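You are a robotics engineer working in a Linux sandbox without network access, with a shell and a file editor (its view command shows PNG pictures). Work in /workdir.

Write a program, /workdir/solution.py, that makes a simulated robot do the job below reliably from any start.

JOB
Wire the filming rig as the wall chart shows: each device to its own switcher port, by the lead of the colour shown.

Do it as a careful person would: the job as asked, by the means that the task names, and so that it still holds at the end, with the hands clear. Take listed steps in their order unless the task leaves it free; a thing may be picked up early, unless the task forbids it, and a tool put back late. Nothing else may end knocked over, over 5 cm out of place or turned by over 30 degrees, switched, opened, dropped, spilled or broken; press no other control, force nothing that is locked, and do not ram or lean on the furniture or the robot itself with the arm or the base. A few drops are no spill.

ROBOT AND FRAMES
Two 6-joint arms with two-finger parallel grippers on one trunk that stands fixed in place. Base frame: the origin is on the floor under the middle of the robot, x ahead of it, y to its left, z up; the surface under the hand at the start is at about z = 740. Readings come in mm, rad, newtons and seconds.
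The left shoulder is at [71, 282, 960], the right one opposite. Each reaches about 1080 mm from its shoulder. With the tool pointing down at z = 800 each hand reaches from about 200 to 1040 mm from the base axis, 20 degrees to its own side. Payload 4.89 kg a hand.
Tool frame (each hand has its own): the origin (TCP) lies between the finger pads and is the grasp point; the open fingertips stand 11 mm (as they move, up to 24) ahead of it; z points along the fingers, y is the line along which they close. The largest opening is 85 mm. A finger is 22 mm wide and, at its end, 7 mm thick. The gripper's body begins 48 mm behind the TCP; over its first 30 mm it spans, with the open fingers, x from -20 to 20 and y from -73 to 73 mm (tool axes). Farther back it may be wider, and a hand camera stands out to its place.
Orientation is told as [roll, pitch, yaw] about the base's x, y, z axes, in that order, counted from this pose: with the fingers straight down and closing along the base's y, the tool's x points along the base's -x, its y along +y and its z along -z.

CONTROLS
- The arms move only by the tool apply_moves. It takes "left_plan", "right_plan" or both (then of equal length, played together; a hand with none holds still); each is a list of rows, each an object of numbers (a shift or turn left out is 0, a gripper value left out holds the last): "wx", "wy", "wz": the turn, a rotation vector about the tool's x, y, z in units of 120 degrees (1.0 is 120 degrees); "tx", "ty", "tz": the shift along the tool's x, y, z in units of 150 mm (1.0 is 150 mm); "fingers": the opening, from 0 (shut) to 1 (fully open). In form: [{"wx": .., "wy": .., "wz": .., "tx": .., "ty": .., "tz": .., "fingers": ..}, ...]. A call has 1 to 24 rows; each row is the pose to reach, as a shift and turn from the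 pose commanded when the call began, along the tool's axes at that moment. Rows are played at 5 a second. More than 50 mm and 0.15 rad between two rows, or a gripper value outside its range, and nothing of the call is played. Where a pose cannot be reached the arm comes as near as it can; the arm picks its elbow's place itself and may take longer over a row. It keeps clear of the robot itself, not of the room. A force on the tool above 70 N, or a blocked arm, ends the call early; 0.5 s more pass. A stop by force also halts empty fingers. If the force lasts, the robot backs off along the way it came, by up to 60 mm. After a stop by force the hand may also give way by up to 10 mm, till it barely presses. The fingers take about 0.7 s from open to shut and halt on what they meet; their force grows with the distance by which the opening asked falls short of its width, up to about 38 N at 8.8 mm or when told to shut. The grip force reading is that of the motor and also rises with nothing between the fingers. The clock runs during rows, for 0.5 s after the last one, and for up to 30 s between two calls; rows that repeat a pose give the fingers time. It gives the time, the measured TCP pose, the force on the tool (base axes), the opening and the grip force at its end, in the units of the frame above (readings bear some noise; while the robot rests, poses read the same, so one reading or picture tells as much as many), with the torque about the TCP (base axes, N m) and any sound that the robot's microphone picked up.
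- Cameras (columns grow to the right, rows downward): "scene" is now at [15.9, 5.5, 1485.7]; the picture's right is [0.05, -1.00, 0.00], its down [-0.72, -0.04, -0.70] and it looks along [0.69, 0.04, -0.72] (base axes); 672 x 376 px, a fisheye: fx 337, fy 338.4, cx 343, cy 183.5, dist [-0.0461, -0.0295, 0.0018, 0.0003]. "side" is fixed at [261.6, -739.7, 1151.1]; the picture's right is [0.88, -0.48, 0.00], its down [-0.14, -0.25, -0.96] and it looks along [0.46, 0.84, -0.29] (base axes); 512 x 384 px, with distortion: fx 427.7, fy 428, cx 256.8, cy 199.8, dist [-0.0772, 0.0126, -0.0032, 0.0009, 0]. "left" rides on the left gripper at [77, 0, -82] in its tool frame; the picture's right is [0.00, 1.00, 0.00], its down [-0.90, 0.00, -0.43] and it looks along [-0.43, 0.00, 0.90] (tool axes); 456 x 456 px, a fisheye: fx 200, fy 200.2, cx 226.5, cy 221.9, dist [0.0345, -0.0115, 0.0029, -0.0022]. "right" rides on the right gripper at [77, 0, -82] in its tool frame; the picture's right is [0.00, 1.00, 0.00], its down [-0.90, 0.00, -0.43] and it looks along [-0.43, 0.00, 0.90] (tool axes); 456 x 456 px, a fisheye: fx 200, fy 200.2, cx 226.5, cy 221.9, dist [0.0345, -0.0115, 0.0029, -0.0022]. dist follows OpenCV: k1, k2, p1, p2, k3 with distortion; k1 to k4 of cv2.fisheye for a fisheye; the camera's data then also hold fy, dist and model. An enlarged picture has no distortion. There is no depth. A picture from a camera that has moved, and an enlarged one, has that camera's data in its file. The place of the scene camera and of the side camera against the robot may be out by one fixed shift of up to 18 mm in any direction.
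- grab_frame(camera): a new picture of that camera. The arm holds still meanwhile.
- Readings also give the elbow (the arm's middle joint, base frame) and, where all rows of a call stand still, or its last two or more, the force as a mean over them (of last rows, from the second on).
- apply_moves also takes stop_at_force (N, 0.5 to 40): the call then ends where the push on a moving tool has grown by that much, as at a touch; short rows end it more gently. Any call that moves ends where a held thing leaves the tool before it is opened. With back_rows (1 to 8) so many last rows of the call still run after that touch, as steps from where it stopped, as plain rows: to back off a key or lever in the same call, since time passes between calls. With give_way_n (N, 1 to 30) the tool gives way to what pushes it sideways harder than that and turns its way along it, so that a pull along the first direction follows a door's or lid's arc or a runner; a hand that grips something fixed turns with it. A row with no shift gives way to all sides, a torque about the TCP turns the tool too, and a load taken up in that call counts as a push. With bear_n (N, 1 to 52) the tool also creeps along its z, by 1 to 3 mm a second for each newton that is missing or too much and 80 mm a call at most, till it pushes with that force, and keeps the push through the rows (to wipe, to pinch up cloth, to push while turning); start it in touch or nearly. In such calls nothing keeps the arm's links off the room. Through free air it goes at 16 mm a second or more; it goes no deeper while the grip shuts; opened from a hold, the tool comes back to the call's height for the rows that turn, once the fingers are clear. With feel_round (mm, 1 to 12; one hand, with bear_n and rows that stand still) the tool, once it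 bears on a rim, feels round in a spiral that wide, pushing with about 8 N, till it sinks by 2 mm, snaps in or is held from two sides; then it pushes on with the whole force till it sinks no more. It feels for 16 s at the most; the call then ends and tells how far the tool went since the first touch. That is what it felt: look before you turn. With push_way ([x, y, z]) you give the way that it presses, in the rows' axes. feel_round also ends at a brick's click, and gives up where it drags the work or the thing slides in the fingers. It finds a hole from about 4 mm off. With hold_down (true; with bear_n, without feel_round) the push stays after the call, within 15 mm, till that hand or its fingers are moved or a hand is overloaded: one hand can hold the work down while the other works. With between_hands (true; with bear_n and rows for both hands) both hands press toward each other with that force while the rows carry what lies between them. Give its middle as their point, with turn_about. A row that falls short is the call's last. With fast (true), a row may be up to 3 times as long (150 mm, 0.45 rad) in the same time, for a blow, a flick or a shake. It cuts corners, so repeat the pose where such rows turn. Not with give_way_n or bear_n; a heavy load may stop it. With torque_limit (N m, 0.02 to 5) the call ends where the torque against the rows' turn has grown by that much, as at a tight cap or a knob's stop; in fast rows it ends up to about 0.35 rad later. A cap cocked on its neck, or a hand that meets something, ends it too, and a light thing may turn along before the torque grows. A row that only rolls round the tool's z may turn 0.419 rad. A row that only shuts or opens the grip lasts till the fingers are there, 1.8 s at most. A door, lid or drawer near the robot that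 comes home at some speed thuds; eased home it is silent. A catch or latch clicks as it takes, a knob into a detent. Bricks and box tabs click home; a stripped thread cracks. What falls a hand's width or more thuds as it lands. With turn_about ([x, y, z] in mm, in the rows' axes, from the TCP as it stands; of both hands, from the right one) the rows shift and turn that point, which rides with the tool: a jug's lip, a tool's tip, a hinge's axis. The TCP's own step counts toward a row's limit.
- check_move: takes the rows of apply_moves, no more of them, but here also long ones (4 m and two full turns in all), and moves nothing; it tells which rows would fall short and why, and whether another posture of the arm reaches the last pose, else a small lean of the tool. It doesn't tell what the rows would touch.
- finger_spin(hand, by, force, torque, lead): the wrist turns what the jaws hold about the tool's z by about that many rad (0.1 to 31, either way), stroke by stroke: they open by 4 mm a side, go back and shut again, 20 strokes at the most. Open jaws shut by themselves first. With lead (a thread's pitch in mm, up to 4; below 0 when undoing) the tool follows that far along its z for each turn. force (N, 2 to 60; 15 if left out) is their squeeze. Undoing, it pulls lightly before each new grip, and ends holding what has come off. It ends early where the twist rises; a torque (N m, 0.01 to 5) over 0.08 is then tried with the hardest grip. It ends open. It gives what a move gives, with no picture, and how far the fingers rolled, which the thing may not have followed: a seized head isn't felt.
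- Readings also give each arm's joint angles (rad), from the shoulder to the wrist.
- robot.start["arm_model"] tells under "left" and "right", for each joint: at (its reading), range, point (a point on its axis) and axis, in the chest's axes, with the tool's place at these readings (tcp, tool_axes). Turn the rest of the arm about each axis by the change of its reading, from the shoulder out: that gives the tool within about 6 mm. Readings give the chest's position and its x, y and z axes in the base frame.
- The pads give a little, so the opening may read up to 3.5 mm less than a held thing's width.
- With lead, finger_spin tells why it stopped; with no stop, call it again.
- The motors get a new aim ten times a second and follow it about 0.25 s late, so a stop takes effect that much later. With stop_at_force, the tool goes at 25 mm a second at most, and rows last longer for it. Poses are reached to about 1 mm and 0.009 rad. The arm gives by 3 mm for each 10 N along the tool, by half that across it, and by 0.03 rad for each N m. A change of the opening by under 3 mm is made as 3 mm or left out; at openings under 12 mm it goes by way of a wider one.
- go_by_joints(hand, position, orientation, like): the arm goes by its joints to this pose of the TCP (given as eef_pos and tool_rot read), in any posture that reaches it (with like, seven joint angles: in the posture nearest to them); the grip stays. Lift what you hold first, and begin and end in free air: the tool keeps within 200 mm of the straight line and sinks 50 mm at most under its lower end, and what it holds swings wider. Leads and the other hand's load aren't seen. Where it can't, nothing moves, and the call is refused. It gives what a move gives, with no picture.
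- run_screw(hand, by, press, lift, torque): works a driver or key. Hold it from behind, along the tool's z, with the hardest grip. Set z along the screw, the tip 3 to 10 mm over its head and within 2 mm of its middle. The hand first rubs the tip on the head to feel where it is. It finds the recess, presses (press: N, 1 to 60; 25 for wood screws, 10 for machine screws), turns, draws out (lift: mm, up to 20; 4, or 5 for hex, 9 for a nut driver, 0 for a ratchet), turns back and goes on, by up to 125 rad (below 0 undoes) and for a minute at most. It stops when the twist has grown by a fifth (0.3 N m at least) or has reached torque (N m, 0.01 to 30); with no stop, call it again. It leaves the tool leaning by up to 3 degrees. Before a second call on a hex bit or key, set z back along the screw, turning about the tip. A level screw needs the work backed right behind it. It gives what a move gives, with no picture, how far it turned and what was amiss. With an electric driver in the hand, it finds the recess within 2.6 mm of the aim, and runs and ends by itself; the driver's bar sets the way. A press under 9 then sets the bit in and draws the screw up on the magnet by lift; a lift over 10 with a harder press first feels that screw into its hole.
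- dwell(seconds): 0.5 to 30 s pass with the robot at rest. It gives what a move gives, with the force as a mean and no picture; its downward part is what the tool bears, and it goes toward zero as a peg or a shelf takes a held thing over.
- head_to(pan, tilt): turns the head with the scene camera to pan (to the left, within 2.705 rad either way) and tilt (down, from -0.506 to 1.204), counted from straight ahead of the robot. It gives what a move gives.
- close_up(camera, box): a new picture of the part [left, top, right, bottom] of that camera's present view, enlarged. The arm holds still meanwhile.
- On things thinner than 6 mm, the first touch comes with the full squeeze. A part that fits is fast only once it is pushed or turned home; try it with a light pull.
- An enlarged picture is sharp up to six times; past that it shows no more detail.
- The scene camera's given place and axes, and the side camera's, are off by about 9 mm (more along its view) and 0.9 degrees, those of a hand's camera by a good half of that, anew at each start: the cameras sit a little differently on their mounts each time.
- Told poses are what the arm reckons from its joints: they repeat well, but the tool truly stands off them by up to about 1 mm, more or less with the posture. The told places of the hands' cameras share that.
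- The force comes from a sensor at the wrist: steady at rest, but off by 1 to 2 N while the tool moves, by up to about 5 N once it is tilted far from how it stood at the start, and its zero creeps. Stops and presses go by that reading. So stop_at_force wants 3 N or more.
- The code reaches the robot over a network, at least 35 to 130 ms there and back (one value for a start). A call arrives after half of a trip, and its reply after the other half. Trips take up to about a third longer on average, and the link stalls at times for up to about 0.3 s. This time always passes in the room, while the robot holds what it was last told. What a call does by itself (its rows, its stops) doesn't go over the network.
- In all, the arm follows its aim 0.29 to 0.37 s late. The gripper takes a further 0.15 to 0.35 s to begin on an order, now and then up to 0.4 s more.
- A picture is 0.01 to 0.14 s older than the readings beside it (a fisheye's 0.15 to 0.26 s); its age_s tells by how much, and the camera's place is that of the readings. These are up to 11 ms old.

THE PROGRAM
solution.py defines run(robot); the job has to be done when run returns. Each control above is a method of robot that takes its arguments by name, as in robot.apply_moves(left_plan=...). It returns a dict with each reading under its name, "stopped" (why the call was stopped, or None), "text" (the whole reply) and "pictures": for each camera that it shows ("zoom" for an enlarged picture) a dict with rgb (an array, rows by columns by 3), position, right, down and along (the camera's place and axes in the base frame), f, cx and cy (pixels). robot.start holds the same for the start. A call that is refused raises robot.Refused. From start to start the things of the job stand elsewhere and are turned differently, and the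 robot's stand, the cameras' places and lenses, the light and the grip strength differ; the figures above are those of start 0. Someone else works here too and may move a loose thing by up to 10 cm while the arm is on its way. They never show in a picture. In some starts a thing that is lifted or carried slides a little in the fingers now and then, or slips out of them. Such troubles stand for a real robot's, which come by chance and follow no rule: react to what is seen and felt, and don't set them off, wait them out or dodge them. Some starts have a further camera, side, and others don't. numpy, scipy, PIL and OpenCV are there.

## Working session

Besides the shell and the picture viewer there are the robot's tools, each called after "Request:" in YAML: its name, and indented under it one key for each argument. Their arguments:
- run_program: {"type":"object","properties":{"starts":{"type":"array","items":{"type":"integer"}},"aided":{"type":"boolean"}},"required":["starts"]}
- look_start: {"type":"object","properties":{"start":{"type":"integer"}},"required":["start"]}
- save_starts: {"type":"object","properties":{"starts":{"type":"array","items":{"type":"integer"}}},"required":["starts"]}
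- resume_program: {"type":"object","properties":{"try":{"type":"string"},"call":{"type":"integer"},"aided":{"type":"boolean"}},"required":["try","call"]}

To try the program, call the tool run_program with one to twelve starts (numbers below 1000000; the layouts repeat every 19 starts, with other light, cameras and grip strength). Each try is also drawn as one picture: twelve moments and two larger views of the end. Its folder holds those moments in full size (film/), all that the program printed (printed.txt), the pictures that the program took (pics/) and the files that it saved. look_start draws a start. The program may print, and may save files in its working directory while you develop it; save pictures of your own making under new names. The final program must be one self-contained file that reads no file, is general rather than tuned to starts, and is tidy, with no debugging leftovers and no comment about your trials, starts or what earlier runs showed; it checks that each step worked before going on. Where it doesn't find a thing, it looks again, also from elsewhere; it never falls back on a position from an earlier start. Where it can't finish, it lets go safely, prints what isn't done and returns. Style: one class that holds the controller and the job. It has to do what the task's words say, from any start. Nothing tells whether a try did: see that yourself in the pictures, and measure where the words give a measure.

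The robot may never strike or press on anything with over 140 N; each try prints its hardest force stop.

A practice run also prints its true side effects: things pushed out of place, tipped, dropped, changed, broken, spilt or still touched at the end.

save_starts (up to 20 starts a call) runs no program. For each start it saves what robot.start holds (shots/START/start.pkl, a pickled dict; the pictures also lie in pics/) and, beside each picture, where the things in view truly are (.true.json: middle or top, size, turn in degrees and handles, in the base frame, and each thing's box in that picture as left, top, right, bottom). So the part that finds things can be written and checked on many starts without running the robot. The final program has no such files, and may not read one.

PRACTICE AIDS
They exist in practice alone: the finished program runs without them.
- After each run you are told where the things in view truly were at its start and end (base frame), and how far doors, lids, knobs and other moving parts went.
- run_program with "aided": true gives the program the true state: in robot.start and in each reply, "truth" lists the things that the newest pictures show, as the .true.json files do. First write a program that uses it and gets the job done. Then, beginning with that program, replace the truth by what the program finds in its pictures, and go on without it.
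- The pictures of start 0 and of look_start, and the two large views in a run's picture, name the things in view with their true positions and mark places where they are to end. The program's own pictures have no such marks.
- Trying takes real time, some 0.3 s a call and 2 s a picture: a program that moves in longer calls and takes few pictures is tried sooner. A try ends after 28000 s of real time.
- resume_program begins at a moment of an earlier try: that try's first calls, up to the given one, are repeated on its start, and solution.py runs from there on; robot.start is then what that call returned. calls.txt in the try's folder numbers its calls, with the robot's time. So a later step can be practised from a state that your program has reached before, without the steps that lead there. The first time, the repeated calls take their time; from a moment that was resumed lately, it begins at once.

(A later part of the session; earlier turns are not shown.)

Request:
run_program:
  starts: [41,43,44,45,46,47,48,50,51,52,53,54]

```text
start 41: the program ran to its end; ended at 2903 s after 2285 calls; force stops 0; side effects: none; picture: runs/015_start41/film.png
truly, at the start (base frame, mm): red lead middle [703.0, 72.0, 743.0]; red plug middle [714.0, 335.0, 746.0], turned -3.0 degrees; red plug middle [712.0, -189.0, 746.0], turned -173.0 degrees; blue lead middle [731.0, 27.0, 743.0]; blue plug middle [733.0, 254.0, 746.0], turned -1.0 degrees; blue plug middle [731.0, -200.0, 746.0], turned -178.0 degrees; green lead middle [629.0, -47.0, 743.0]; green plug middle [609.0, 182.0, 746.0], turned 5.0 degrees; green plug middle [648.0, -277.0, 746.0], turned -175.0 degrees; white lead middle [683.0, -38.0, 743.0]; white plug middle [678.0, 224.0, 746.0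], turned 1.0 degrees; white plug middle [689.0, -301.0, 746.0], turned -179.0 degrees; yellow lead middle [578.0, 0.0, 743.0]; yellow plug middle [564.0, 262.0, 746.0], turned 3.0 degrees; yellow plug middle [592.0, -262.0, 746.0], turned -177.0 degrees
truly, at the end (base frame, mm): red lead middle [602.0, 191.0, 749.0]; red plug middle [653.0, 332.0, 746.0], turned -91.0 degrees; red plug middle [790.0, 115.0, 772.0], turned -90.0 degrees; blue lead middle [673.0, 130.0, 752.0]; blue plug middle [789.0, 208.0, 772.0], turned -91.0 degrees; blue plug middle [789.0, 71.0, 772.0], turned -89.0 degrees; green lead middle [617.0, -50.0, 752.0]; green plug middle [792.0, 28.0, 772.0], turned -91.0 degrees; green plug middle [654.0, -153.0, 747.0], turned -96.0 degrees; white lead middle [661.0, -138.0, 752.0]; white plug middle [789.0, -17.0, 772.0], turned -89.0 degrees; white plug middle [789.0, -242.0, 771.0], turned -90.0 degrees; yellow lead middle [624.0, -207.0, 748.0]; yellow plug middle [651.0, -49.0, 750.0], turned -95.0 degrees; yellow plug middle [789.0, -352.0, 771.0], turned -90.0 degrees
back: a plug has slid in the fingers.
Setback: a plug has slid in the fingers.
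Setback: the port is not to be seen past the plug.
Setback: the port is not to be seen past the plug.
Setback: the port is not to be seen past the plug.
Setback: the port is not to be seen past the plug.
Setback: the port is not to be seen past the plug.
Setback: the port is not to be seen past the plug.
Setback: the port is not to be seen past the plug.
Setback: the port is not to be seen past the plug.
Setback: the port is not to be seen past the plug.
Setback: the port is not to be seen past the plug.
Setback: the port is not to be seen past the plug.
Setback: the port is not to be seen past the plug.
Setback: the port is not to be seen past the plug.
Setback: the port is not to be seen past the plug.
Setback: a plug has slid in the fingers.
Setback: a plug has slid in the fingers.
Setback: a plug has slid in the fingers.
Setback: a plug has slid in the fingers.
Setback: a plug has slid in the fingers.
Setback: a plug has slid in the fingers.
Setback: a plug has slid in the fingers.
Setback: a plug has slid in the fingers.
Setback: the port is not to be seen past the plug.
Setback: the port is not to be seen past the plug.
Setback: the port is not to be seen past the plug.
Setback: the port is not to be seen past the plug.
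Setback: the port is not to be seen past the plug.
Setback: the port is not to be seen past the plug.
Setback: the port is not to be seen past the plug.
Setback: the port is not to be seen past the plug.
Setback: the port is not to be seen past the plug.
Setback: the port is not to be seen past the plug.
Setback: the port is not to be seen past the plug.
Setback: the port is not to be seen past the plug.
Setback: a plug has slid in the fingers.
Setback: a plug has slid in the fingers.
Setback: a plug has slid in the fingers.
Setback: a plug has slid in the fingers.
Setback: a plug has slid in the fingers.
Setback: a plug has slid in the fingers.
Setback: a plug has slid in the fingers.
Setback: a plug has slid in the fingers.
Setback: the port is not to be seen past the plug.
Setback: the port is not to be seen past the plug.
Setback: the port is not to be seen past the plug.
Setback: the port is not to be seen past the plug.
Setback: the port is not to be seen past the plug.
Setback: the port is not to be seen past the plug.
Setback: the port is not to be seen past the plug.
Setback: the port is not to be seen past the plug.
Not wired: red, green, yellow.

start 43: the program ran to its end; ended at 602 s after 450 calls; force stops 0; side effects: none; picture: runs/015_start43/film.png
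truly, at the start (base frame, mm): red lead middle [630.0, 111.0, 744.0]; red plug middle [584.0, 369.0, 746.0], turned 9.0 degrees; red plug middle [663.0, -147.0, 746.0], turned 171.0 degrees; blue lead middle [626.0, 31.0, 743.0]; blue plug middle [644.0, 255.0, 746.0], turned 0.0 degrees; blue plug middle [610.0, -194.0, 746.0], turned 180.0 degrees; green lead middle [446.0, -1.0, 743.0]; green plug middle [457.0, 229.0, 746.0], turned -3.0 degrees; green plug middle [434.0, -231.0, 746.0], turned 177.0 degrees; white lead middle [586.0, -13.0, 743.0]; white plug middle [570.0, 249.0, 746.0], turned 3.0 degrees; white plug middle [602.0, -275.0, 746.0], turned -177.0 degrees; yellow lead middle [517.0, -76.0, 743.0]; yellow plug middle [516.0, 187.0, 746.0], turned 0.0 degrees; yellow plug middle [518.0, -338.0, 746.0], turned -180.0 degrees
truly, at the end (base frame, mm): red lead middle [560.0, 257.0, 753.0]; red plug middle [689.0, 377.0, 772.0], turned -91.0 degrees; red plug middle [690.0, 165.0, 771.0], turned -90.0 degrees; blue lead middle [573.0, 180.0, 751.0]; blue plug middle [689.0, 258.0, 771.0], turned -90.0 degrees; blue plug middle [689.0, 121.0, 771.0], turned -89.0 degrees; green lead middle [575.0, -23.0, 754.0]; green plug middle [692.0, 77.0, 771.0], turned -91.0 degrees; green plug middle [692.0, -103.0, 772.0], turned -90.0 degrees; white lead middle [561.0, -87.0, 751.0]; white plug middle [689.0, 33.0, 771.0], turned -90.0 degrees; white plug middle [689.0, -193.0, 771.0], turned -90.0 degrees; yellow lead middle [569.0, -162.0, 752.0]; yellow plug middle [689.0, -11.0, 771.0], turned -89.0 degrees; yellow plug middle [689.0, -302.0, 772.0], turned -90.0 degrees
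All leads are wired.

start 44: the program ran to its end; ended at 803 s after 534 calls; force stops 0; side effects: none; picture: runs/015_start44/film.png
truly, at the start (base frame, mm): red lead middle [661.0, -141.0, 743.0]; red plug middle [686.0, 121.0, 746.0], turned -5.0 degrees; red plug middle [636.0, -403.0, 746.0], turned 174.0 degrees; blue lead middle [639.0, -10.0, 743.0]; blue plug middle [652.0, 216.0, 746.0], turned -1.0 degrees; blue plug middle [598.0, -233.0, 746.0], turned 165.0 degrees; green lead middle [558.0, -27.0, 744.0]; green plug middle [609.0, 184.0, 746.0], turned 6.0 degrees; green plug middle [493.0, -236.0, 746.0], turned -176.0 degrees; white lead middle [724.0, -216.0, 743.0]; white plug middle [724.0, 47.0, 746.0], turned 0.0 degrees; white plug middle [724.0, -478.0, 746.0], turned -180.0 degrees; yellow lead middle [562.0, -219.0, 743.0]; yellow plug middle [538.0, 41.0, 746.0], turned 4.0 degrees; yellow plug middle [582.0, -481.0, 746.0], turned -175.0 degrees
truly, at the end (base frame, mm): red lead middle [610.0, 108.0, 753.0]; red plug middle [739.0, 227.0, 772.0], turned -90.0 degrees; red plug middle [740.0, 15.0, 772.0], turned -90.0 degrees; blue lead middle [623.0, 30.0, 752.0]; blue plug middle [739.0, 108.0, 772.0], turned -90.0 degrees; blue plug middle [739.0, -29.0, 771.0], turned -89.0 degrees; green lead middle [626.0, -173.0, 754.0]; green plug middle [742.0, -73.0, 772.0], turned -90.0 degrees; green plug middle [742.0, -253.0, 772.0], turned -90.0 degrees; white lead middle [611.0, -237.0, 751.0]; white plug middle [739.0, -117.0, 771.0], turned -90.0 degrees; white plug middle [739.0, -343.0, 771.0], turned -89.0 degrees; yellow lead middle [620.0, -311.0, 750.0]; yellow plug middle [739.0, -161.0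, 771.0], turned -90.0 degrees; yellow plug middle [739.0, -452.0, 771.0], turned -91.0 degrees
All leads are wired.

start 45: the program ran to its end; ended at 644 s after 493 calls; force stops 0; side effects: none; picture: runs/015_start45/film.png
truly, at the start (base frame, mm): red lead middle [615.0, 19.0, 743.0]; red plug middle [634.0, 279.0, 746.0], turned -9.0 degrees; red plug middle [584.0, -240.0, 746.0], turned 174.0 degrees; blue lead middle [665.0, 223.0, 743.0]; blue plug middle [637.0, 446.0, 746.0], turned 9.0 degrees; blue plug middle [670.0, -4.0, 746.0], turned -176.0 degrees; green lead middle [453.0, 7.0, 744.0]; green plug middle [436.0, 236.0, 746.0], turned 6.0 degrees; green plug middle [482.0, -220.0, 746.0], turned -174.0 degrees; white lead middle [621.0, 121.0, 744.0]; white plug middle [681.0, 376.0, 746.0], turned -9.0 degrees; white plug middle [570.0, -135.0, 746.0], turned 169.0 degrees; yellow lead middle [465.0, 20.0, 743.0]; yellow plug middle [489.0, 280.0, 746.0], turned -6.0 degrees; yellow plug middle [446.0, -240.0, 746.0], turned -176.0 degrees
truly, at the end (base frame, mm): red lead middle [560.0, 310.0, 752.0]; red plug middle [690.0, 427.0, 771.0], turned -90.0 degrees; red plug middle [690.0, 216.0, 772.0], turned -90.0 degrees; blue lead middle [572.0, 231.0, 752.0]; blue plug middle [689.0, 307.0, 771.0], turned -90.0 degrees; blue plug middle [689.0, 171.0, 771.0], turned -90.0 degrees; green lead middle [575.0, 25.0, 755.0]; green plug middle [691.0, 128.0, 772.0], turned -91.0 degrees; green plug middle [692.0, -53.0, 772.0], turned -90.0 degrees; white lead middle [561.0, -36.0, 751.0]; white plug middle [689.0, 83.0, 771.0], turned -90.0 degrees; white plug middle [689.0, -143.0, 771.0], turned -90.0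 degrees; yellow lead middle [570.0, -110.0, 750.0]; yellow plug middle [689.0, 39.0, 772.0], turned -90.0 degrees; yellow plug middle [689.0, -252.0, 771.0], turned -91.0 degrees
All leads are wired.

start 46: the program ran to its end; ended at 775 s after 531 calls; force stops 0; side effects: none; picture: runs/015_start46/film.png
truly, at the start (base frame, mm): red lead middle [644.0, 79.0, 743.0]; red plug middle [620.0, 341.0, 746.0], turned 3.0 degrees; red plug middle [670.0, -181.0, 746.0], turned -178.0 degrees; blue lead middle [779.0, -69.0, 743.0]; blue plug middle [777.0, 158.0, 746.0], turned 0.0 degrees; blue plug middle [779.0, -297.0, 746.0], turned -180.0 degrees; green lead middle [612.0, -66.0, 743.0]; green plug middle [610.0, 164.0, 746.0], turned 1.0 degrees; green plug middle [615.0, -296.0, 746.0], turned -179.0 degrees; white lead middle [712.0, -16.0, 743.0]; white plug middle [708.0, 246.0, 746.0], turned 1.0 degrees; white plug middle [715.0, -279.0, 746.0], turned -179.0 degrees; yellow lead middle [651.0, -18.0, 743.0]; yellow plug middle [674.0, 241.0, 746.0], turned -4.0 degrees; yellow plug middle [662.0, -269.0, 746.0], turned -155.0 degrees
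truly, at the end (base frame, mm): red lead middle [710.0, 258.0, 753.0]; red plug middle [840.0, 378.0, 772.0], turned -91.0 degrees; red plug middle [840.0, 166.0, 772.0], turned -90.0 degrees; blue lead middle [723.0, 180.0, 752.0]; blue plug middle [839.0, 257.0, 772.0], turned -90.0 degrees; blue plug middle [839.0, 121.0, 771.0], turned -90.0 degrees; green lead middle [726.0, -23.0, 755.0]; green plug middle [842.0, 78.0, 772.0], turned -91.0 degrees; green plug middle [842.0, -103.0, 772.0], turned -90.0 degrees; white lead middle [711.0, -87.0, 752.0]; white plug middle [838.0, 33.0, 772.0], turned -90.0 degrees; white plug middle [839.0, -192.0, 772.0], turned -90.0 degrees; yellow lead middle [721.0, -160.0, 751.0]; yellow plug middle [839.0, -10.0, 772.0], turned -90.0 degrees; yellow plug middle [839.0, -302.0, 772.0], turned -90.0 degrees
Setback: the fingers landed on something beside the white plug.
All leads are wired.

start 47: the program ran to its end; ended at 657 s after 479 calls; force stops 0; side effects: none; picture: runs/015_start47/film.png
truly, at the start (base frame, mm): red lead middle [699.0, 12.0, 748.0]; red plug middle [630.0, 259.0, 746.0], turned 21.0 degrees; red plug middle [716.0, -247.0, 746.0], turned -174.0 degrees; blue lead middle [709.0, 203.0, 743.0]; blue plug middle [699.0, 430.0, 746.0], turned 3.0 degrees; blue plug middle [720.0, -25.0, 746.0], turned -177.0 degrees; green lead middle [580.0, 161.0, 743.0]; green plug middle [598.0, 390.0, 746.0], turned -5.0 degrees; green plug middle [561.0, -68.0, 746.0], turned 175.0 degrees; white lead middle [611.0, -7.0, 743.0]; white plug middle [611.0, 256.0, 746.0], turned 2.0 degrees; white plug middle [609.0, -269.0, 746.0], turned 180.0 degrees; yellow lead middle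 [667.0, 100.0, 743.0]; yellow plug middle [655.0, 362.0, 746.0], turned 5.0 degrees; yellow plug middle [674.0, -162.0, 746.0], turned -178.0 degrees
truly, at the end (base frame, mm): red lead middle [610.0, 317.0, 752.0]; red plug middle [740.0, 428.0, 772.0], turned -90.0 degrees; red plug middle [740.0, 216.0, 772.0], turned -90.0 degrees; blue lead middle [623.0, 231.0, 752.0]; blue plug middle [739.0, 307.0, 771.0], turned -90.0 degrees; blue plug middle [739.0, 171.0, 771.0], turned -90.0 degrees; green lead middle [625.0, 27.0, 754.0]; green plug middle [740.0, 128.0, 772.0], turned -91.0 degrees; green plug middle [742.0, -52.0, 772.0], turned -90.0 degrees; white lead middle [611.0, -36.0, 751.0]; white plug middle [739.0, 83.0, 772.0], turned -90.0 degrees; white plug middle [739.0, -143.0, 771.0], turned -90.0 degrees; yellow lead middle [619.0, -110.0, 752.0]; yellow plug middle [739.0, 39.0, 771.0], turned -89.0 degrees; yellow plug middle [739.0, -252.0, 771.0], turned -91.0 degrees
All leads are wired.

start 48: the program ran to its end; ended at 665 s after 473 calls; force stops 0; side effects: none; picture: runs/015_start48/film.png
truly, at the start (base frame, mm): red lead middle [579.0, 79.0, 743.0]; red plug middle [597.0, 341.0, 746.0], turned -4.0 degrees; red plug middle [561.0, -183.0, 746.0], turned 176.0 degrees; blue lead middle [678.0, 66.0, 743.0]; blue plug middle [690.0, 292.0, 746.0], turned -2.0 degrees; blue plug middle [663.0, -161.0, 746.0], turned 177.0 degrees; green lead middle [504.0, -32.0, 743.0]; green plug middle [493.0, 197.0, 746.0], turned 3.0 degrees; green plug middle [515.0, -262.0, 746.0], turned -177.0 degrees; white lead middle [679.0, -102.0, 743.0]; white plug middle [677.0, 161.0, 746.0], turned 0.0 degrees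; white plug middle [679.0, -364.0, 746.0], turned 180.0 degrees; yellow lead middle [551.0, -54.0, 743.0]; yellow plug middle [551.0, 208.0, 746.0], turned 0.0 degrees; yellow plug middle [550.0, -317.0, 746.0], turned 180.0 degrees
truly, at the end (base frame, mm): red lead middle [610.0, 207.0, 753.0]; red plug middle [739.0, 327.0, 772.0], turned -90.0 degrees; red plug middle [739.0, 115.0, 772.0], turned -89.0 degrees; blue lead middle [623.0, 130.0, 753.0]; blue plug middle [739.0, 207.0, 772.0], turned -90.0 degrees; blue plug middle [739.0, 71.0, 772.0], turned -89.0 degrees; green lead middle [626.0, -74.0, 755.0]; green plug middle [742.0, 27.0, 772.0], turned -90.0 degrees; green plug middle [742.0, -153.0, 772.0], turned -90.0 degrees; white lead middle [611.0, -137.0, 751.0]; white plug middle [739.0, -17.0, 771.0], turned -89.0 degrees; white plug middle [739.0, -243.0, 771.0], turned -90.0 degrees; yellow lead middle [619.0, -212.0, 752.0]; yellow plug middle [739.0, -61.0, 771.0], turned -89.0 degrees; yellow plug middle [739.0, -352.0, 771.0], turned -90.0 degrees
All leads are wired.

start 50: the program ran to its end; ended at 1553 s after 1358 calls; force stops 0; side effects: none; picture: runs/015_start50/film.png
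truly, at the start (base frame, mm): red lead middle [711.0, -28.0, 743.0]; red plug middle [696.0, 234.0, 746.0], turned 3.0 degrees; red plug middle [727.0, -290.0, 746.0], turned -177.0 degrees; blue lead middle [674.0, -112.0, 743.0]; blue plug middle [684.0, 115.0, 746.0], turned -3.0 degrees; blue plug middle [663.0, -339.0, 746.0], turned 177.0 degrees; green lead middle [503.0, -42.0, 743.0]; green plug middle [503.0, 188.0, 746.0], turned 0.0 degrees; green plug middle [503.0, -272.0, 746.0], turned 180.0 degrees; white lead middle [625.0, -41.0, 743.0]; white plug middle [628.0, 221.0, 746.0], turned -1.0 degrees; white plug middle [622.0, -304.0, 746.0], turned 179.0 degrees; yellow lead middle [551.0, -50.0, 743.0]; yellow plug middle [546.0, 213.0, 746.0], turned 1.0 degrees; yellow plug middle [556.0, -312.0, 746.0], turned -179.0 degrees
truly, at the end (base frame, mm): red lead middle [610.0, 209.0, 753.0]; red plug middle [740.0, 328.0, 772.0], turned -90.0 degrees; red plug middle [740.0, 116.0, 772.0], turned -90.0 degrees; blue lead middle [623.0, 131.0, 753.0]; blue plug middle [739.0, 208.0, 772.0], turned -90.0 degrees; blue plug middle [739.0, 72.0, 772.0], turned -90.0 degrees; green lead middle [626.0, -73.0, 754.0]; green plug middle [742.0, 28.0, 772.0], turned -90.0 degrees; green plug middle [742.0, -152.0, 772.0], turned -90.0 degrees; white lead middle [416.0, -237.0, 682.0]; white plug middle [508.0, -256.0, 749.0], turned -16.0 degrees; white plug middle [511.0, -254.0, 767.0], turned -89.0 degrees; yellow lead middle [619.0, -209.0, 752.0]; yellow plug middle [739.0, -60.0, 771.0], turned -90.0 degrees; yellow plug middle [739.0, -352.0, 771.0], turned -92.0 degrees
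Setback: a plug slipped out of the fingers.
Setback: the white plug is not where it was seen.
Setback: the white plug is not where it was seen.
Setback: the white plug is not where it was seen.
Setback: the white plug is not where it was seen.
Setback: the white plug is not where it was seen.
Setback: the white plug is not where it was seen.
Setback: the white plug is not where it was seen.
Setback: the white plug is not where it was seen.
Setback: the white plug is not where it was seen.
Setback: the white plug is not where it was seen.
Setback: the white plug is not where it was seen.
Setback: the white plug is not where it was seen.
Setback: the white plug is not where it was seen.
Setback: the white plug is not where it was seen.
Setback: the white plug is not where it was seen.
Setback: the white plug is not where it was seen.
Setback: the white plug is not where it was seen.
Setback: the white plug is not where it was seen.
Setback: the white plug is not where it was seen.
Setback: the white plug is not where it was seen.
Setback: the white plug is not where it was seen.
Setback: the white plug is not where it was seen.
Setback: the white plug is not where it was seen.
Setback: the white plug is not where it was seen.
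Setback: the white plug is not where it was seen.
Setback: the white plug is not where it was seen.
Setback: the white plug is not where it was seen.
Setback: the white plug is not where it was seen.
Setback: the white plug is not where it was seen.
Setback: the white plug is not where it was seen.
Setback: the white plug is not where it was seen.
Setback: the white plug is not where it was seen.
Not wired: white.

start 51: the program ran to its end; ended at 686 s after 502 calls; force stops 0; side effects: none; picture: runs/015_start51/film.png
truly, at the start (base frame, mm): red lead middle [562.0, 73.0, 743.0]; red plug middle [550.0, 336.0, 746.0], turned 3.0 degrees; red plug middle [573.0, -189.0, 746.0], turned -177.0 degrees; blue lead middle [695.0, 31.0, 743.0]; blue plug middle [680.0, 258.0, 746.0], turned 4.0 degrees; blue plug middle [709.0, -196.0, 746.0], turned -176.0 degrees; green lead middle [501.0, -80.0, 743.0]; green plug middle [503.0, 150.0, 746.0], turned -1.0 degrees; green plug middle [499.0, -310.0, 746.0], turned 180.0 degrees; white lead middle [618.0, -13.0, 743.0]; white plug middle [617.0, 249.0, 746.0], turned 0.0 degrees; white plug middle [620.0, -276.0, 746.0], turned -180.0 degrees; yellow lead middle [545.0, -111.0, 743.0]; yellow plug middle [556.0, 151.0, 748.0], turned -4.0 degrees; yellow plug middle [534.0, -374.0, 746.0], turned 178.0 degrees
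truly, at the end (base frame, mm): red lead middle [610.0, 210.0, 753.0]; red plug middle [740.0, 328.0, 772.0], turned -90.0 degrees; red plug middle [739.0, 116.0, 772.0], turned -90.0 degrees; blue lead middle [623.0, 130.0, 752.0]; blue plug middle [739.0, 208.0, 772.0], turned -90.0 degrees; blue plug middle [739.0, 71.0, 771.0], turned -90.0 degrees; green lead middle [625.0, -73.0, 755.0]; green plug middle [742.0, 28.0, 772.0], turned -90.0 degrees; green plug middle [742.0, -152.0, 772.0], turned -90.0 degrees; white lead middle [611.0, -137.0, 752.0]; white plug middle [739.0, -16.0, 772.0], turned -89.0 degrees; white plug middle [739.0, -242.0, 772.0], turned -90.0 degrees; yellow lead middle [621.0, -210.0, 751.0]; yellow plug middle [739.0, -60.0, 772.0], turned -89.0 degrees; yellow plug middle [740.0, -352.0, 772.0], turned -90.0 degrees
All leads are wired.

start 52: the program ran to its end; ended at 703 s after 478 calls; force stops 0; side effects: none; picture: runs/015_start52/film.png
truly, at the start (base frame, mm): red lead middle [715.0, -1.0, 743.0]; red plug middle [743.0, 250.0, 746.0], turned 13.0 degrees; red plug middle [690.0, -257.0, 746.0], turned 174.0 degrees; blue lead middle [723.0, 132.0, 745.0]; blue plug middle [672.0, 352.0, 746.0], turned 13.0 degrees; blue plug middle [760.0, -93.0, 746.0], turned -171.0 degrees; green lead middle [528.0, 127.0, 743.0]; green plug middle [529.0, 357.0, 746.0], turned 0.0 degrees; green plug middle [527.0, -103.0, 746.0], turned 180.0 degrees; white lead middle [695.0, 83.0, 743.0]; white plug middle [717.0, 344.0, 746.0], turned 1.0 degrees; white plug middle [674.0, -179.0, 746.0], turned 175.0 degrees; yellow lead middle [578.0, -57.0, 743.0]; yellow plug middle [606.0, 204.0, 746.0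], turned -6.0 degrees; yellow plug middle [550.0, -318.0, 746.0], turned 174.0 degrees
truly, at the end (base frame, mm): red lead middle [660.0, 259.0, 753.0]; red plug middle [790.0, 377.0, 772.0], turned -90.0 degrees; red plug middle [790.0, 166.0, 771.0], turned -90.0 degrees; blue lead middle [673.0, 180.0, 752.0]; blue plug middle [789.0, 258.0, 772.0], turned -91.0 degrees; blue plug middle [789.0, 121.0, 771.0], turned -89.0 degrees; green lead middle [675.0, -23.0, 754.0]; green plug middle [792.0, 78.0, 772.0], turned -91.0 degrees; green plug middle [792.0, -102.0, 772.0], turned -90.0 degrees; white lead middle [661.0, -86.0, 751.0]; white plug middle [789.0, 33.0, 772.0], turned -90.0 degrees; white plug middle [789.0, -192.0, 771.0], turned -90.0 degrees; yellow lead middle [669.0, -161.0, 751.0]; yellow plug middle [789.0, -10.0, 771.0], turned -90.0 degrees; yellow plug middle [789.0, -302.0, 771.0], turned -91.0 degrees
All leads are wired.

start 53: the program ran to its end; ended at 599 s after 445 calls; force stops 0; side effects: none; picture: runs/015_start53/film.png
truly, at the start (base frame, mm): red lead middle [590.0, 85.0, 743.0]; red plug middle [582.0, 348.0, 746.0], turned 2.0 degrees; red plug middle [598.0, -178.0, 746.0], turned -178.0 degrees; blue lead middle [665.0, 54.0, 743.0]; blue plug middle [659.0, 281.0, 748.0], turned 1.0 degrees; blue plug middle [673.0, -173.0, 746.0], turned -178.0 degrees; green lead middle [513.0, 71.0, 743.0]; green plug middle [515.0, 301.0, 746.0], turned 0.0 degrees; green plug middle [511.0, -159.0, 746.0], turned 180.0 degrees; white lead middle [676.0, 112.0, 743.0]; white plug middle [628.0, 370.0, 746.0], turned 11.0 degrees; white plug middle [723.0, -147.0, 746.0], turned -170.0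 degrees; yellow lead middle [556.0, -20.0, 743.0]; yellow plug middle [549.0, 242.0, 746.0], turned 2.0 degrees; yellow plug middle [563.0, -283.0, 746.0], turned -178.0 degrees
truly, at the end (base frame, mm): red lead middle [610.0, 260.0, 753.0]; red plug middle [740.0, 377.0, 772.0], turned -90.0 degrees; red plug middle [740.0, 166.0, 772.0], turned -90.0 degrees; blue lead middle [622.0, 178.0, 752.0]; blue plug middle [739.0, 258.0, 771.0], turned -90.0 degrees; blue plug middle [739.0, 121.0, 771.0], turned -89.0 degrees; green lead middle [625.0, -23.0, 754.0]; green plug middle [742.0, 77.0, 772.0], turned -91.0 degrees; green plug middle [741.0, -102.0, 772.0], turned -90.0 degrees; white lead middle [611.0, -87.0, 751.0]; white plug middle [739.0, 33.0, 772.0], turned -89.0 degrees; white plug middle [739.0, -193.0, 771.0], turned -90.0 degrees; yellow lead middle [619.0, -162.0, 752.0]; yellow plug middle [739.0, -11.0, 771.0], turned -89.0 degrees; yellow plug middle [739.0, -302.0, 771.0], turned -90.0 degrees
All leads are wired.

start 54: the program ran to its end; ended at 878 s after 602 calls; force stops 0; side effects: none; picture: runs/015_start54/film.png
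truly, at the start (base frame, mm): red lead middle [714.0, -23.0, 744.0]; red plug middle [697.0, 239.0, 746.0], turned 6.0 degrees; red plug middle [741.0, -284.0, 746.0], turned -177.0 degrees; blue lead middle [790.0, -59.0, 743.0]; blue plug middle [800.0, 168.0, 746.0], turned -3.0 degrees; blue plug middle [779.0, -287.0, 746.0], turned 177.0 degrees; green lead middle [628.0, -120.0, 744.0]; green plug middle [632.0, 103.0, 746.0], turned 15.0 degrees; green plug middle [614.0, -346.0, 746.0], turned -178.0 degrees; white lead middle [715.0, -102.0, 743.0]; white plug middle [722.0, 146.0, 746.0], turned 19.0 degrees; white plug middle [715.0, -352.0, 746.0], turned -165.0 degrees; yellow lead middle [616.0, -21.0, 743.0]; yellow plug middle [586.0, 240.0, 746.0], turned 8.0 degrees; yellow plug middle [649.0, -281.0, 746.0], turned -175.0 degrees
truly, at the end (base frame, mm): red lead middle [710.0, 159.0, 753.0]; red plug middle [840.0, 278.0, 772.0], turned -91.0 degrees; red plug middle [840.0, 66.0, 772.0], turned -90.0 degrees; blue lead middle [723.0, 81.0, 753.0]; blue plug middle [839.0, 158.0, 772.0], turned -90.0 degrees; blue plug middle [839.0, 22.0, 772.0], turned -90.0 degrees; green lead middle [725.0, -124.0, 755.0]; green plug middle [842.0, -22.0, 772.0], turned -91.0 degrees; green plug middle [842.0, -202.0, 772.0], turned -90.0 degrees; white lead middle [711.0, -185.0, 752.0]; white plug middle [839.0, -66.0, 771.0], turned -90.0 degrees; white plug middle [839.0, -292.0, 771.0], turned -90.0 degrees; yellow lead middle [720.0, -260.0, 750.0]; yellow plug middle [839.0, -110.0, 772.0], turned -90.0 degrees; yellow plug middle [839.0, -402.0, 771.0], turned -91.0 degrees
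Setback: a plug did not go home.
All leads are wired.
```

```bash
cd /workdir && head -c 7000 runs/015_start41/dbg.txt; echo; ls runs/015_start41 runs/015_start41/keep | head -60
```

```text
[41 32s] calib left 8 [ 5.05   0.937 -6.134  0.02   0.011  0.012] [ -6.279 185.395  31.555]
[65 51s] calib left 8 [ 3.85   0.622 -0.834  0.009  0.013  0.004] [-4.182 49.424 32.573]
[65 51s] calib right 8 [ 4.899 -2.536 10.369 -0.001 -0.041  0.006] [   5.976 -375.829   35.464]
[65 51s] RIG [805.579  22.987 740.   ] 0.009
[75 59s] bench {'yellow': (1, [[-239.0, 251.0], [-218.0, -274.0]]), 'white': (1, [[-124.0, 213.0], [-122.0, -313.0]]), 'green': (1, [[-193.0, 167.0], [-163.0, -287.0]]), 'blue': (1, [[-67.0, 241.0], [-78.0, -215.0]]), 'red': (1, [[-85.0, 324.0], [-97.0, -204.0]])}
[79 68s]   take red left [-91.114 313.715   6.   ] 85.924 1 5 True short 2.794 [-2.192  0.919  7.   ]
[81 70s]   grip 11.9 [-5.828  0.    20.606] [-6.003  0.    20.164] 0.794 [-0.495  0.604  0.9  ]
[101 98s] bench {'yellow': (1, [[-239.0, 251.0], [-218.0, -274.0]]), 'white': (1, [[-124.0, 213.0], [-122.0, -313.0]]), 'green': (1, [[-194.0, 167.0], [-163.0, -287.0]]), 'blue': (1, [[-67.0, 241.0], [-79.0, -215.0]])}
[105 108s]   take blue left [-72.057 232.094   6.   ] 88.069 1 5 True short 2.712 [-2.09   1.218  7.   ]
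[107 110s]   grip 20.1 [-5.053  0.    19.888] [-5.966  0.    19.992] 0.712 [-0.697  0.406  0.6  ]
[127 138s] bench {'yellow': (1, [[-239.0, 251.0], [-218.0, -274.0]]), 'white': (1, [[-124.0, 213.0], [-122.0, -312.0]]), 'green': (1, [[-193.0, 167.0], [-163.0, -287.0]])}
[131 147s]   take green left [-196.555  159.387    6.   ] 93.975 1 5 True short 2.794 [-3.181  2.228  8.7  ]
[133 149s]   grip 11.9 [-6.378  0.    20.406] [-6.003  0.    20.164] 0.794 [-0.494  0.704  0.5  ]
[153 176s] bench {'yellow': (1, [[-238.0, 250.0], [-217.0, -274.0]]), 'white': (1, [[-124.0, 213.0], [-122.0, -312.0]])}
[157 186s]   take white left [-128.017  205.238    6.   ] 90.371 1 5 True short 2.785 [-1.49   1.113  7.8  ]
[159 188s]   grip 17.3 [-5.69   0.    20.015] [-5.987  0.    20.089] 0.785 [-0.896  0.408  0.6  ]
[179 216s] bench {'yellow': (1, [[-239.0, 250.0], [-217.0, -274.0]])}
[179 216s] WIRE yellow
[189 233s]   take yellow right [-213.579 -287.151    6.   ] -89.726 1 5 True short 2.512 [-0.504 -0.496  6.8  ]
[191 236s]   grip 20.1 [-5.706  0.    20.788] [-5.966  0.    19.992] 0.512 [ 0.6   -0.005  1.3  ]
[194 242s]   gauge 2.6 -1.5 3.627
[194 242s]   aim [0.   5.02 2.  ] [2.223 5.02  0.336]
[196 243s]   aim [0.    5.491 1.901] [2.075 5.491 0.28 ]
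[199 247s]   at [-4.225 -0.612 -0.886] [0.704 0.494 0.   ]
[200 249s]   push [ 0.786 -0.769 -0.591] [-15.217  -1.868   2.4  ] [-0.    -0.171 -0.002] False
[201 250s]   eased [ 1.063 -0.892  0.123] [-1.729 -3.385  1.1  ]
[205 254s]   at [-3.4    0.02   0.284] [0.203 0.298 0.2  ]
[206 256s]   push [-0.105  0.232 -0.491] [-14.408  -0.875   1.7  ] [ 0.005 -0.171 -0.004] False
[207 257s]   eased [-0.153  0.277 -0.863] [-5.605 -0.551 -0.7  ]
[211 261s]   at [-4.373 -0.208  0.629] [ 0.304  0.497 -0.2  ]
[212 263s]   push [ 0.157 -0.048  0.494] [-15.51   -1.065   4.7  ] [-0.003 -0.169  0.009] False
[213 264s]   eased [0.231 0.063 0.268] [-3.498  0.23   0.9  ]
[217 269s]   at [-3.304  0.988  0.214] [0.301 0.097 0.4  ]
[218 270s]   push [0.103 0.951 0.073] [-19.102  -0.134   4.1  ] [ 0.003 -0.166 -0.009] False
[219 271s]   eased [ 0.282  0.923 -0.377] [-1.096  0.41  -0.4  ]
[223 276s]   at [-3.191 -0.352 -0.154] [0.204 0.498 0.   ]
[224 278s]   push [ 0.323 -0.371 -0.12 ] [-18.312  -1.341   2.6  ] [ 0.002 -0.167  0.005] False
[225 279s]   eased [ 0.087 -0.053 -0.377] [-2.606 -0.677 -0.5  ]
[229 283s]   at [-3.179  0.453 -0.171] [0.103 0.299 0.   ]
[230 285s]   push [ 2.522 -0.333 -0.513] [-11.813  -1.398   2.7  ] [-0.    -0.168  0.005] False
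[231 286s]   push [ 4.787 -0.387 -0.554] [-19.424  -2.732   3.5  ] [ 0.    -0.176  0.   ] False
[232 288s]   > apply_moves  snap
[232 288s]   push [ 9.012 -0.311 -0.609] [-20.923  -2.519   2.2  ] [ 0.003 -0.182 -0.007] True
[233 289s]   eased [ 9.058 -0.393 -0.717] [-2.496  0.422 -1.7  ]
[246 314s]   take yellow right [-227.106   61.847    6.   ] 92.027 1 5 True short 2.512 [-1.     0.009  6.4  ]
[248 317s]   grip 20.1 [-5.962  0.    20.088] [-5.966  0.    19.992] 0.512 [0.306 0.697 0.3  ]
[251 322s]   gauge 1.6 -1.5 3.744
[253 324s] SETBACK the port is not to be seen past the plug
[269 354s]   take yellow right [-150.577  -70.107    6.   ] 9.851 1 5 True short 2.512 [0.003 0.4   5.2  ]
[271 356s]   grip 20.1 [-6.111  0.    20.288] [-5.966  0.    19.992] 0.512 [0.403 0.297 0.5  ]
[274 360s]   gauge 1.6 -1.5 3.724
[276 361s] SETBACK the port is not to be seen past the plug
[292 392s]   take yellow right [-150.64   -69.947    6.   ] 9.622 1 5 True short 2.512 [-0.7    0.006  4.9  ]
[294 394s]   grip 20.1 [-5.995 -0.    20.988] [-5.966  0.    19.992] 0.512 [0.503 0.396 0.4  ]
[297 398s]   gauge 2.2 -1.5 3.816
[299 400s] SETBACK the port is not to be seen past the plug
[315 430s]   take yellow right [-150.649  -71.233    6.   ] 9.435 1 5 True short 2.612 [-0.605 -0.595  6.3  ]
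[317 432s]   grip 20.1 [-6.456 -0.    20.088] [-5.966  0.    19.992] 0.612 [0.603 0.395 0.1  ]
[320 436s]   gauge 1.6 -2.0 3.75
[322 437s] SETBACK the port is not to be seen past the plug
[338 468s]   take yellow right [-149.602  -69.799    6.   ] 9.793 1 5 True short 2.712 [-0.902 -0.192  4.9  ]
[340 470s]   grip 20.1 [-5.756  0.    19.788] [-5.966  0.    19.992] 0.712 [ 0.303  0.397 -0.1  ]
[343 474s]   gauge 2.2 -0.5 3.728
[345 476s] SETBACK the port is not to be seen past the plug
[361 506s]   take yellow right [-150.96   -70.767    6.   ] 8.279 1 5 True short 2.512 [ 1.298 -0.211  5.2  ]
[363 508s]   grip 20.1 [-6.624 -0.    19.988] [-5.966  0.    19.992] 0.512 [ 0.103  0.399 -0.2  ]
[366 512s]   gauge 2.4 -1.5 3.782
[368 514s] SETBACK the port is not to be seen past the plug
[384 544s]   take yellow right [-150.441  -70.185    6.   ] 9.886 1 5 True short 2.512 [-0.603 -0.295  5.9  ]
[386 546s]   grip 20.1 [-5.712  0.    20.188] [-5.966  0.    19.992] 0.512 [0.007 0.8   0.3  ]
[389 550s]   gauge 2.2 -1.5 3.8
[391 552s] SETBACK the port is not to be seen past the plug
[407 582s]   take yellow right [-150.462  -70.83     6.   ] 8.212 1 5 True short 2.612 [-1.201 -0.09   6.3  ]
[409 584s]   grip 20.1 [-5.702  0.    19.988] [-5.966  0.    19.992] 0.612 [0.405 0.597 0.6  ]
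[412 588s]   gauge 2.6 -1.5 3.992
[414 589s] SETBACK the port is not to be seen past the plug
[419 596s] WIRE white
[431 612s]   take white left [-208.248  453.769    6.   ] -93.156 1 5 True short 2.485 [-0.714 -1.594  7.6  ]
[433 614s]   grip 17.3 [-5.509  0.    20.115] [-5.987  0.    20.089] 0.485 [ 0.497 -0.304 -0.2  ]
[443 637s]   take white right [-196.572   54.419    6.   ] -91.475 1 5 True short 2.585 [-0.81  -1.093  6.6  ]
[445 640s]   grip 17.3 [-6.213  0.    20.015] [-5.987  0.    20.089] 0.585 [ 0.198 -0.202  0.4  ]
[448 647s]   gauge 2.2 2.0 4.054
[448 647s]   aim [0.    1.362 0.148] [0.165 1.362 0.025]
[450 648s]   aim [0.    1.589 0.482] [0.536 1.589 0.081]
[453 652s]   at [-3.163  0.601 -0.391] [0.003 0.3   0.1  ]
[454 654s]   push [-0.824  0.491 -0.612] [-21.12   -2.217  
runs/015_start41:
calls.txt
dbg.txt
film
film.png
keep
log.pkl
pics
printed.txt
solution.py

runs/015_start41/keep:
075_map.png
075_raw.png
075_survey.pkl
077_map.png
077_raw.png
077_survey.pkl
1004_map.png
1004_raw.png
1004_survey.pkl
1006_map.png
1006_raw.png
1006_survey.pkl
1014_aim.pkl
1016_aim.pkl
101_map.png
101_raw.png
101_survey.pkl
1032_map.png
1032_raw.png
1032_survey.pkl
1034_map.png
1034_raw.png
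1034_survey.pkl
103_map.png
103_raw.png
103_survey.pkl
1041_aim.pkl
1043_aim.pkl
1057_map.png
1057_raw.png
1057_survey.pkl
1059_map.png
1059_raw.png
1059_survey.pkl
1066_aim.pkl
1068_aim.pkl
1080_map.png
1080_raw.png
1080_survey.pkl
1082_map.png
1082_raw.png
1082_survey.pkl
1089_aim.pkl
1091_aim.pkl
1103_map.png
1103_raw.png
1103_survey.pkl
1105_map.png
```

```bash
cd /workdir && grep -n -v "push\|eased\|  at \|  aim\|gauge" runs/015_start50/dbg.txt | cut -c1-220 | head -70
```

```text
1:[41 32s] calib left 8 [-1.48  -1.369  7.121  0.004  0.006 -0.   ] [ -5.098 180.233  32.797]
2:[41 32s] calib right 8 [ 1.482 -4.648 -3.354  0.009 -0.    -0.009] [  -4.842 -269.64    31.162]
3:[41 32s] RIG [754.284  27.451 740.   ] -0.005
4:[51 41s] bench {'yellow': (1, [[-210.0, 186.0], [-198.0, -340.0]]), 'white': (1, [[-128.0, 197.0], [-132.0, -331.0]]), 'green': (1, [[-254.0, 159.0], [-251.0, -298.0]]), 'blue': (1, [[-71.0, 89.0], [-90.0, -365.0]]), '
5:[55 50s]   take red left [-58.746 207.464   6.   ] 93.498 1 5 True short 2.094 [-1.5   -0.008  4.8  ]
6:[57 52s]   grip 12.1 [-6.27   0.    20.206] [-6.003  0.    20.164] 0.094 [-0.599 -0.103  0.1  ]
7:[77 81s] bench {'yellow': (1, [[-210.0, 186.0], [-198.0, -339.0]]), 'white': (1, [[-127.0, 197.0], [-132.0, -330.0]]), 'green': (1, [[-253.0, 159.0], [-251.0, -298.0]]), 'blue': (1, [[-71.0, 88.0], [-90.0, -366.0]])}
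8:[81 91s]   take blue left [-71.055  86.997   6.   ] 87.531 1 5 True short 2.012 [-1.202  0.394  6.3  ]
9:[83 93s]   grip 20.1 [-6.299 -0.    19.988] [-5.966  0.    19.992] 0.012 [ 0.505 -0.997  1.   ]
10:[103 122s] bench {'yellow': (1, [[-210.0, 186.0], [-198.0, -340.0]]), 'white': (1, [[-128.0, 197.0], [-132.0, -331.0]]), 'green': (1, [[-254.0, 159.0], [-251.0, -298.0]])}
11:[107 132s]   take green left [-252.023  157.313    6.   ] 89.828 1 5 True short 2.194 [-1.5   -0.008  6.4  ]
12:[109 135s]   grip 12.1 [-6.129  0.    19.706] [-6.003  0.    20.164] 0.194 [ 0.204 -0.799  0.   ]
13:[129 163s] bench {'yellow': (1, [[-210.0, 185.0], [-198.0, -340.0]]), 'white': (1, [[-127.0, 196.0], [-132.0, -331.0]])}
14:[133 172s]   take white left [-127.355  194.314    6.   ] 89.485 1 5 True short 2.185 [-0.899 -0.105  5.7  ]
15:[135 175s]   grip 16.7 [-6.    -0.    20.415] [-5.987  0.    20.089] 0.185 [-0.196 -0.801  0.2  ]
16:[141 190s]   > apply_moves stopped in row 12 (left hand): the held thing left the tool; the commanded pose is now the measured one 
17:[142 191s] SETBACK a plug slipped out of the fingers
18:[152 199s] bench {'yellow': (1, [[-210.0, 186.0], [-198.0, -340.0]])}
19:[152 199s] WIRE yellow
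20:[162 216s]   take yellow right [-197.093 -338.949    6.   ] -88.611 1 5 True short 1.912 [-2.599 -0.113  8.1  ]
21:[164 218s]   grip 20.1 [-7.002  0.    20.088] [-5.966  0.    19.992] -0.088 [0.796 0.804 1.1  ]
27:[174 232s]   > apply_moves  snap
30:[188 258s]   take yellow right [-203.621   56.178    6.   ] 91.933 1 5 True short 2.212 [-1.595 -1.008  4.9  ]
31:[190 261s]   grip 20.1 [-6.148  0.    19.788] [-5.966  0.    19.992] 0.212 [ 0.004 -0.7    0.9  ]
38:[201 276s]   > apply_moves  snap
41:[204 279s] WIRE white
42:[216 294s]   take white left [-174.226  362.56     6.   ] -179.949 1 5 False short 0.179 [-0.098 -0.3    0.2  ]
43:[217 295s]   grip 12.1 [-1.72 -0.   22.6 ] [-1.     0.    22.421] 0.0 [ 0.002 -0.4    0.4  ]
44:[227 317s]   take white right [-199.462   54.045    6.   ] -90.844 1 5 True short 1.985 [ 0.208 -1.499  6.3  ]
45:[229 319s]   grip 12.1 [-6.107  0.    20.315] [-5.987  0.    20.089] -0.015 [0.897 0.505 1.   ]
46:[238 331s]   take white right [-199.617  -66.571    6.   ] -92.845 1 5 True short 1.885 [-0.399 -0.102  7.1  ]
47:[240 334s]   grip 12.1 [-6.445  0.    20.015] [-5.987  0.    20.089] -0.115 [0.795 0.904 0.7  ]
48:[249 345s]   take white right [-200.693 -186.768    6.   ] -92.319 1 4 False short -0.421 [-0.099 -0.101  1.   ]
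49:[250 346s]   grip 12.1 [-0.787 -0.    22.1  ] [-1.     0.    22.421] 0.0 [-0.2    0.099  1.1  ]
50:[259 358s]   take white right [-200.033 -270.049    6.   ] -91.542 1 4 False short -0.721 [-0.003  0.5    1.2  ]
51:[260 359s]   grip 12.1 [-0.275 -0.    21.8  ] [-1.     0.    22.421] 0.0 [0.098 0.3   1.6  ]
52:[269 370s]   take white right [-199.555 -270.744    6.   ] -90.863 1 4 False short -0.121 [ 0.001 -0.1    0.9  ]
53:[270 372s]   grip 12.1 [-0.883 -0.    22.3  ] [-1.     0.    22.421] 0.0 [-0.101  0.099  1.4  ]
54:[279 382s]   take white right [-199.492 -270.11     6.   ] -90.9 1 4 False short -1.121 [-0.002  0.4    0.9  ]
55:[280 384s]   grip 12.1 [-0.55 -0.   21.8 ] [-1.     0.    22.421] 0.0 [-0.199 -0.101  2.   ]
56:[289 394s]   take white right [-200.023 -269.771    6.   ] -91.543 1 4 False short -0.421 [0.095 0.9   1.1  ]
57:[290 396s]   grip 12.1 [-0.7 -0.  22.2] [-1.     0.    22.421] 0.0 [-0.103  0.599  1.4  ]
58:[305 419s]   take white left [-202.166  254.11     6.   ] 102.142 1 5 True short 2.185 [-1.199 -0.206  4.8  ]
59:[307 422s]   grip 12.1 [-5.37  -0.    20.015] [-5.987  0.    20.089] 0.185 [-0.094 -1.1    0.9  ]
60:[315 439s] SETBACK the white plug is not where it was seen
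61:[326 462s]   take white right [-198.918  138.856    6.   ] 65.3 1 5 True short 1.885 [-0.795 -0.904  3.9  ]
62:[328 464s]   grip 12.1 [-5.22   0.    20.115] [-5.987  0.    20.089] -0.115 [-0.8    0.096  0.7  ]
63:[335 472s] SETBACK the white plug is not where it was seen
64:[346 496s]   take white right [-196.654   21.713    6.   ] 48.864 1 5 True short 1.885 [-1.592 -1.508  5.5  ]
65:[348 498s]   grip 12.1 [-6.152  0.    19.615] [-5.987  0.    20.089] -0.115 [-0.097 -0.6    1.   ]
66:[355 506s] SETBACK the white plug is not where it was seen
67:[366 528s]   take white right [-195.291  -42.415    6.   ] 36.996 1 5 True short 1.985 [-1.396 -0.707  5.9  ]
68:[368 531s]   grip 12.1 [-6.416 -0.    20.315] [-5.987  0.    20.089] -0.015 [0.298 0.302 0.3  ]
69:[377 541s]   take white right [-196.191  -41.108    6.   ] 34.483 1 5 True short 1.985 [-1.798 -0.409  6.1  ]
70:[379 544s]   grip 12.1 [-5.494  0.    20.215] [-5.987  0.    20.089] -0.015 [-0.4    0.098 -0.2  ]
71:[384 550s] WIRE green
72:[396 565s]   take green left [-266.975  523.018    6.   ] -92.729 1 5 True short 2.094 [-0.886 -2.704  6.9  ]
73:[398 567s]   grip 12.1 [-6.593 -0.    19.706] [-6.003  0.    20.164] 0.094 [ 0.601 -0.297  0.7  ]
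81:[411 589s]   > apply_moves  snap
84:[423 604s]   take green left [-230.439  174.079    6.   ] 91.277 1 5 True short 2.294 [-2.3    0.088  7.2  ]
85:[425 607s]   grip 12.1 [-6.783  0.    19.706] [-6.003  0.    20.164] 0.294 [-0.293 -1.301  0.6  ]
93:[437 623s]   > apply_moves  snap
96:[440 627s] WIRE blue
97:[451 640s]   take blue left [-320.885  525.376    6.   ] -92.152 1 5 True short 2.312 [ 0.502 -0.397  6.7  ]
98:[453 642s]   grip 20.1 [-5.567 -0.    19.888] [-5.966  0.    19.992] 0.312 [ 0.203 -0.499  0.3  ]
105:[465 661s]   > apply_moves  snap
108:[479 678s]   take blue left [-250.207  388.196    6.   ] 100.012 1 5 True short 2.212 [-0.799 -0.104  5.9  ]
109:[481 680s]   grip 20.1 [-6.354  0.    19.988] [-5.966  0.    19.992] 0.212 [-0.097 -0.6    0.1  ]
116:[492 695s]   > apply_moves  snap
119:[495 699s] WIRE red
```

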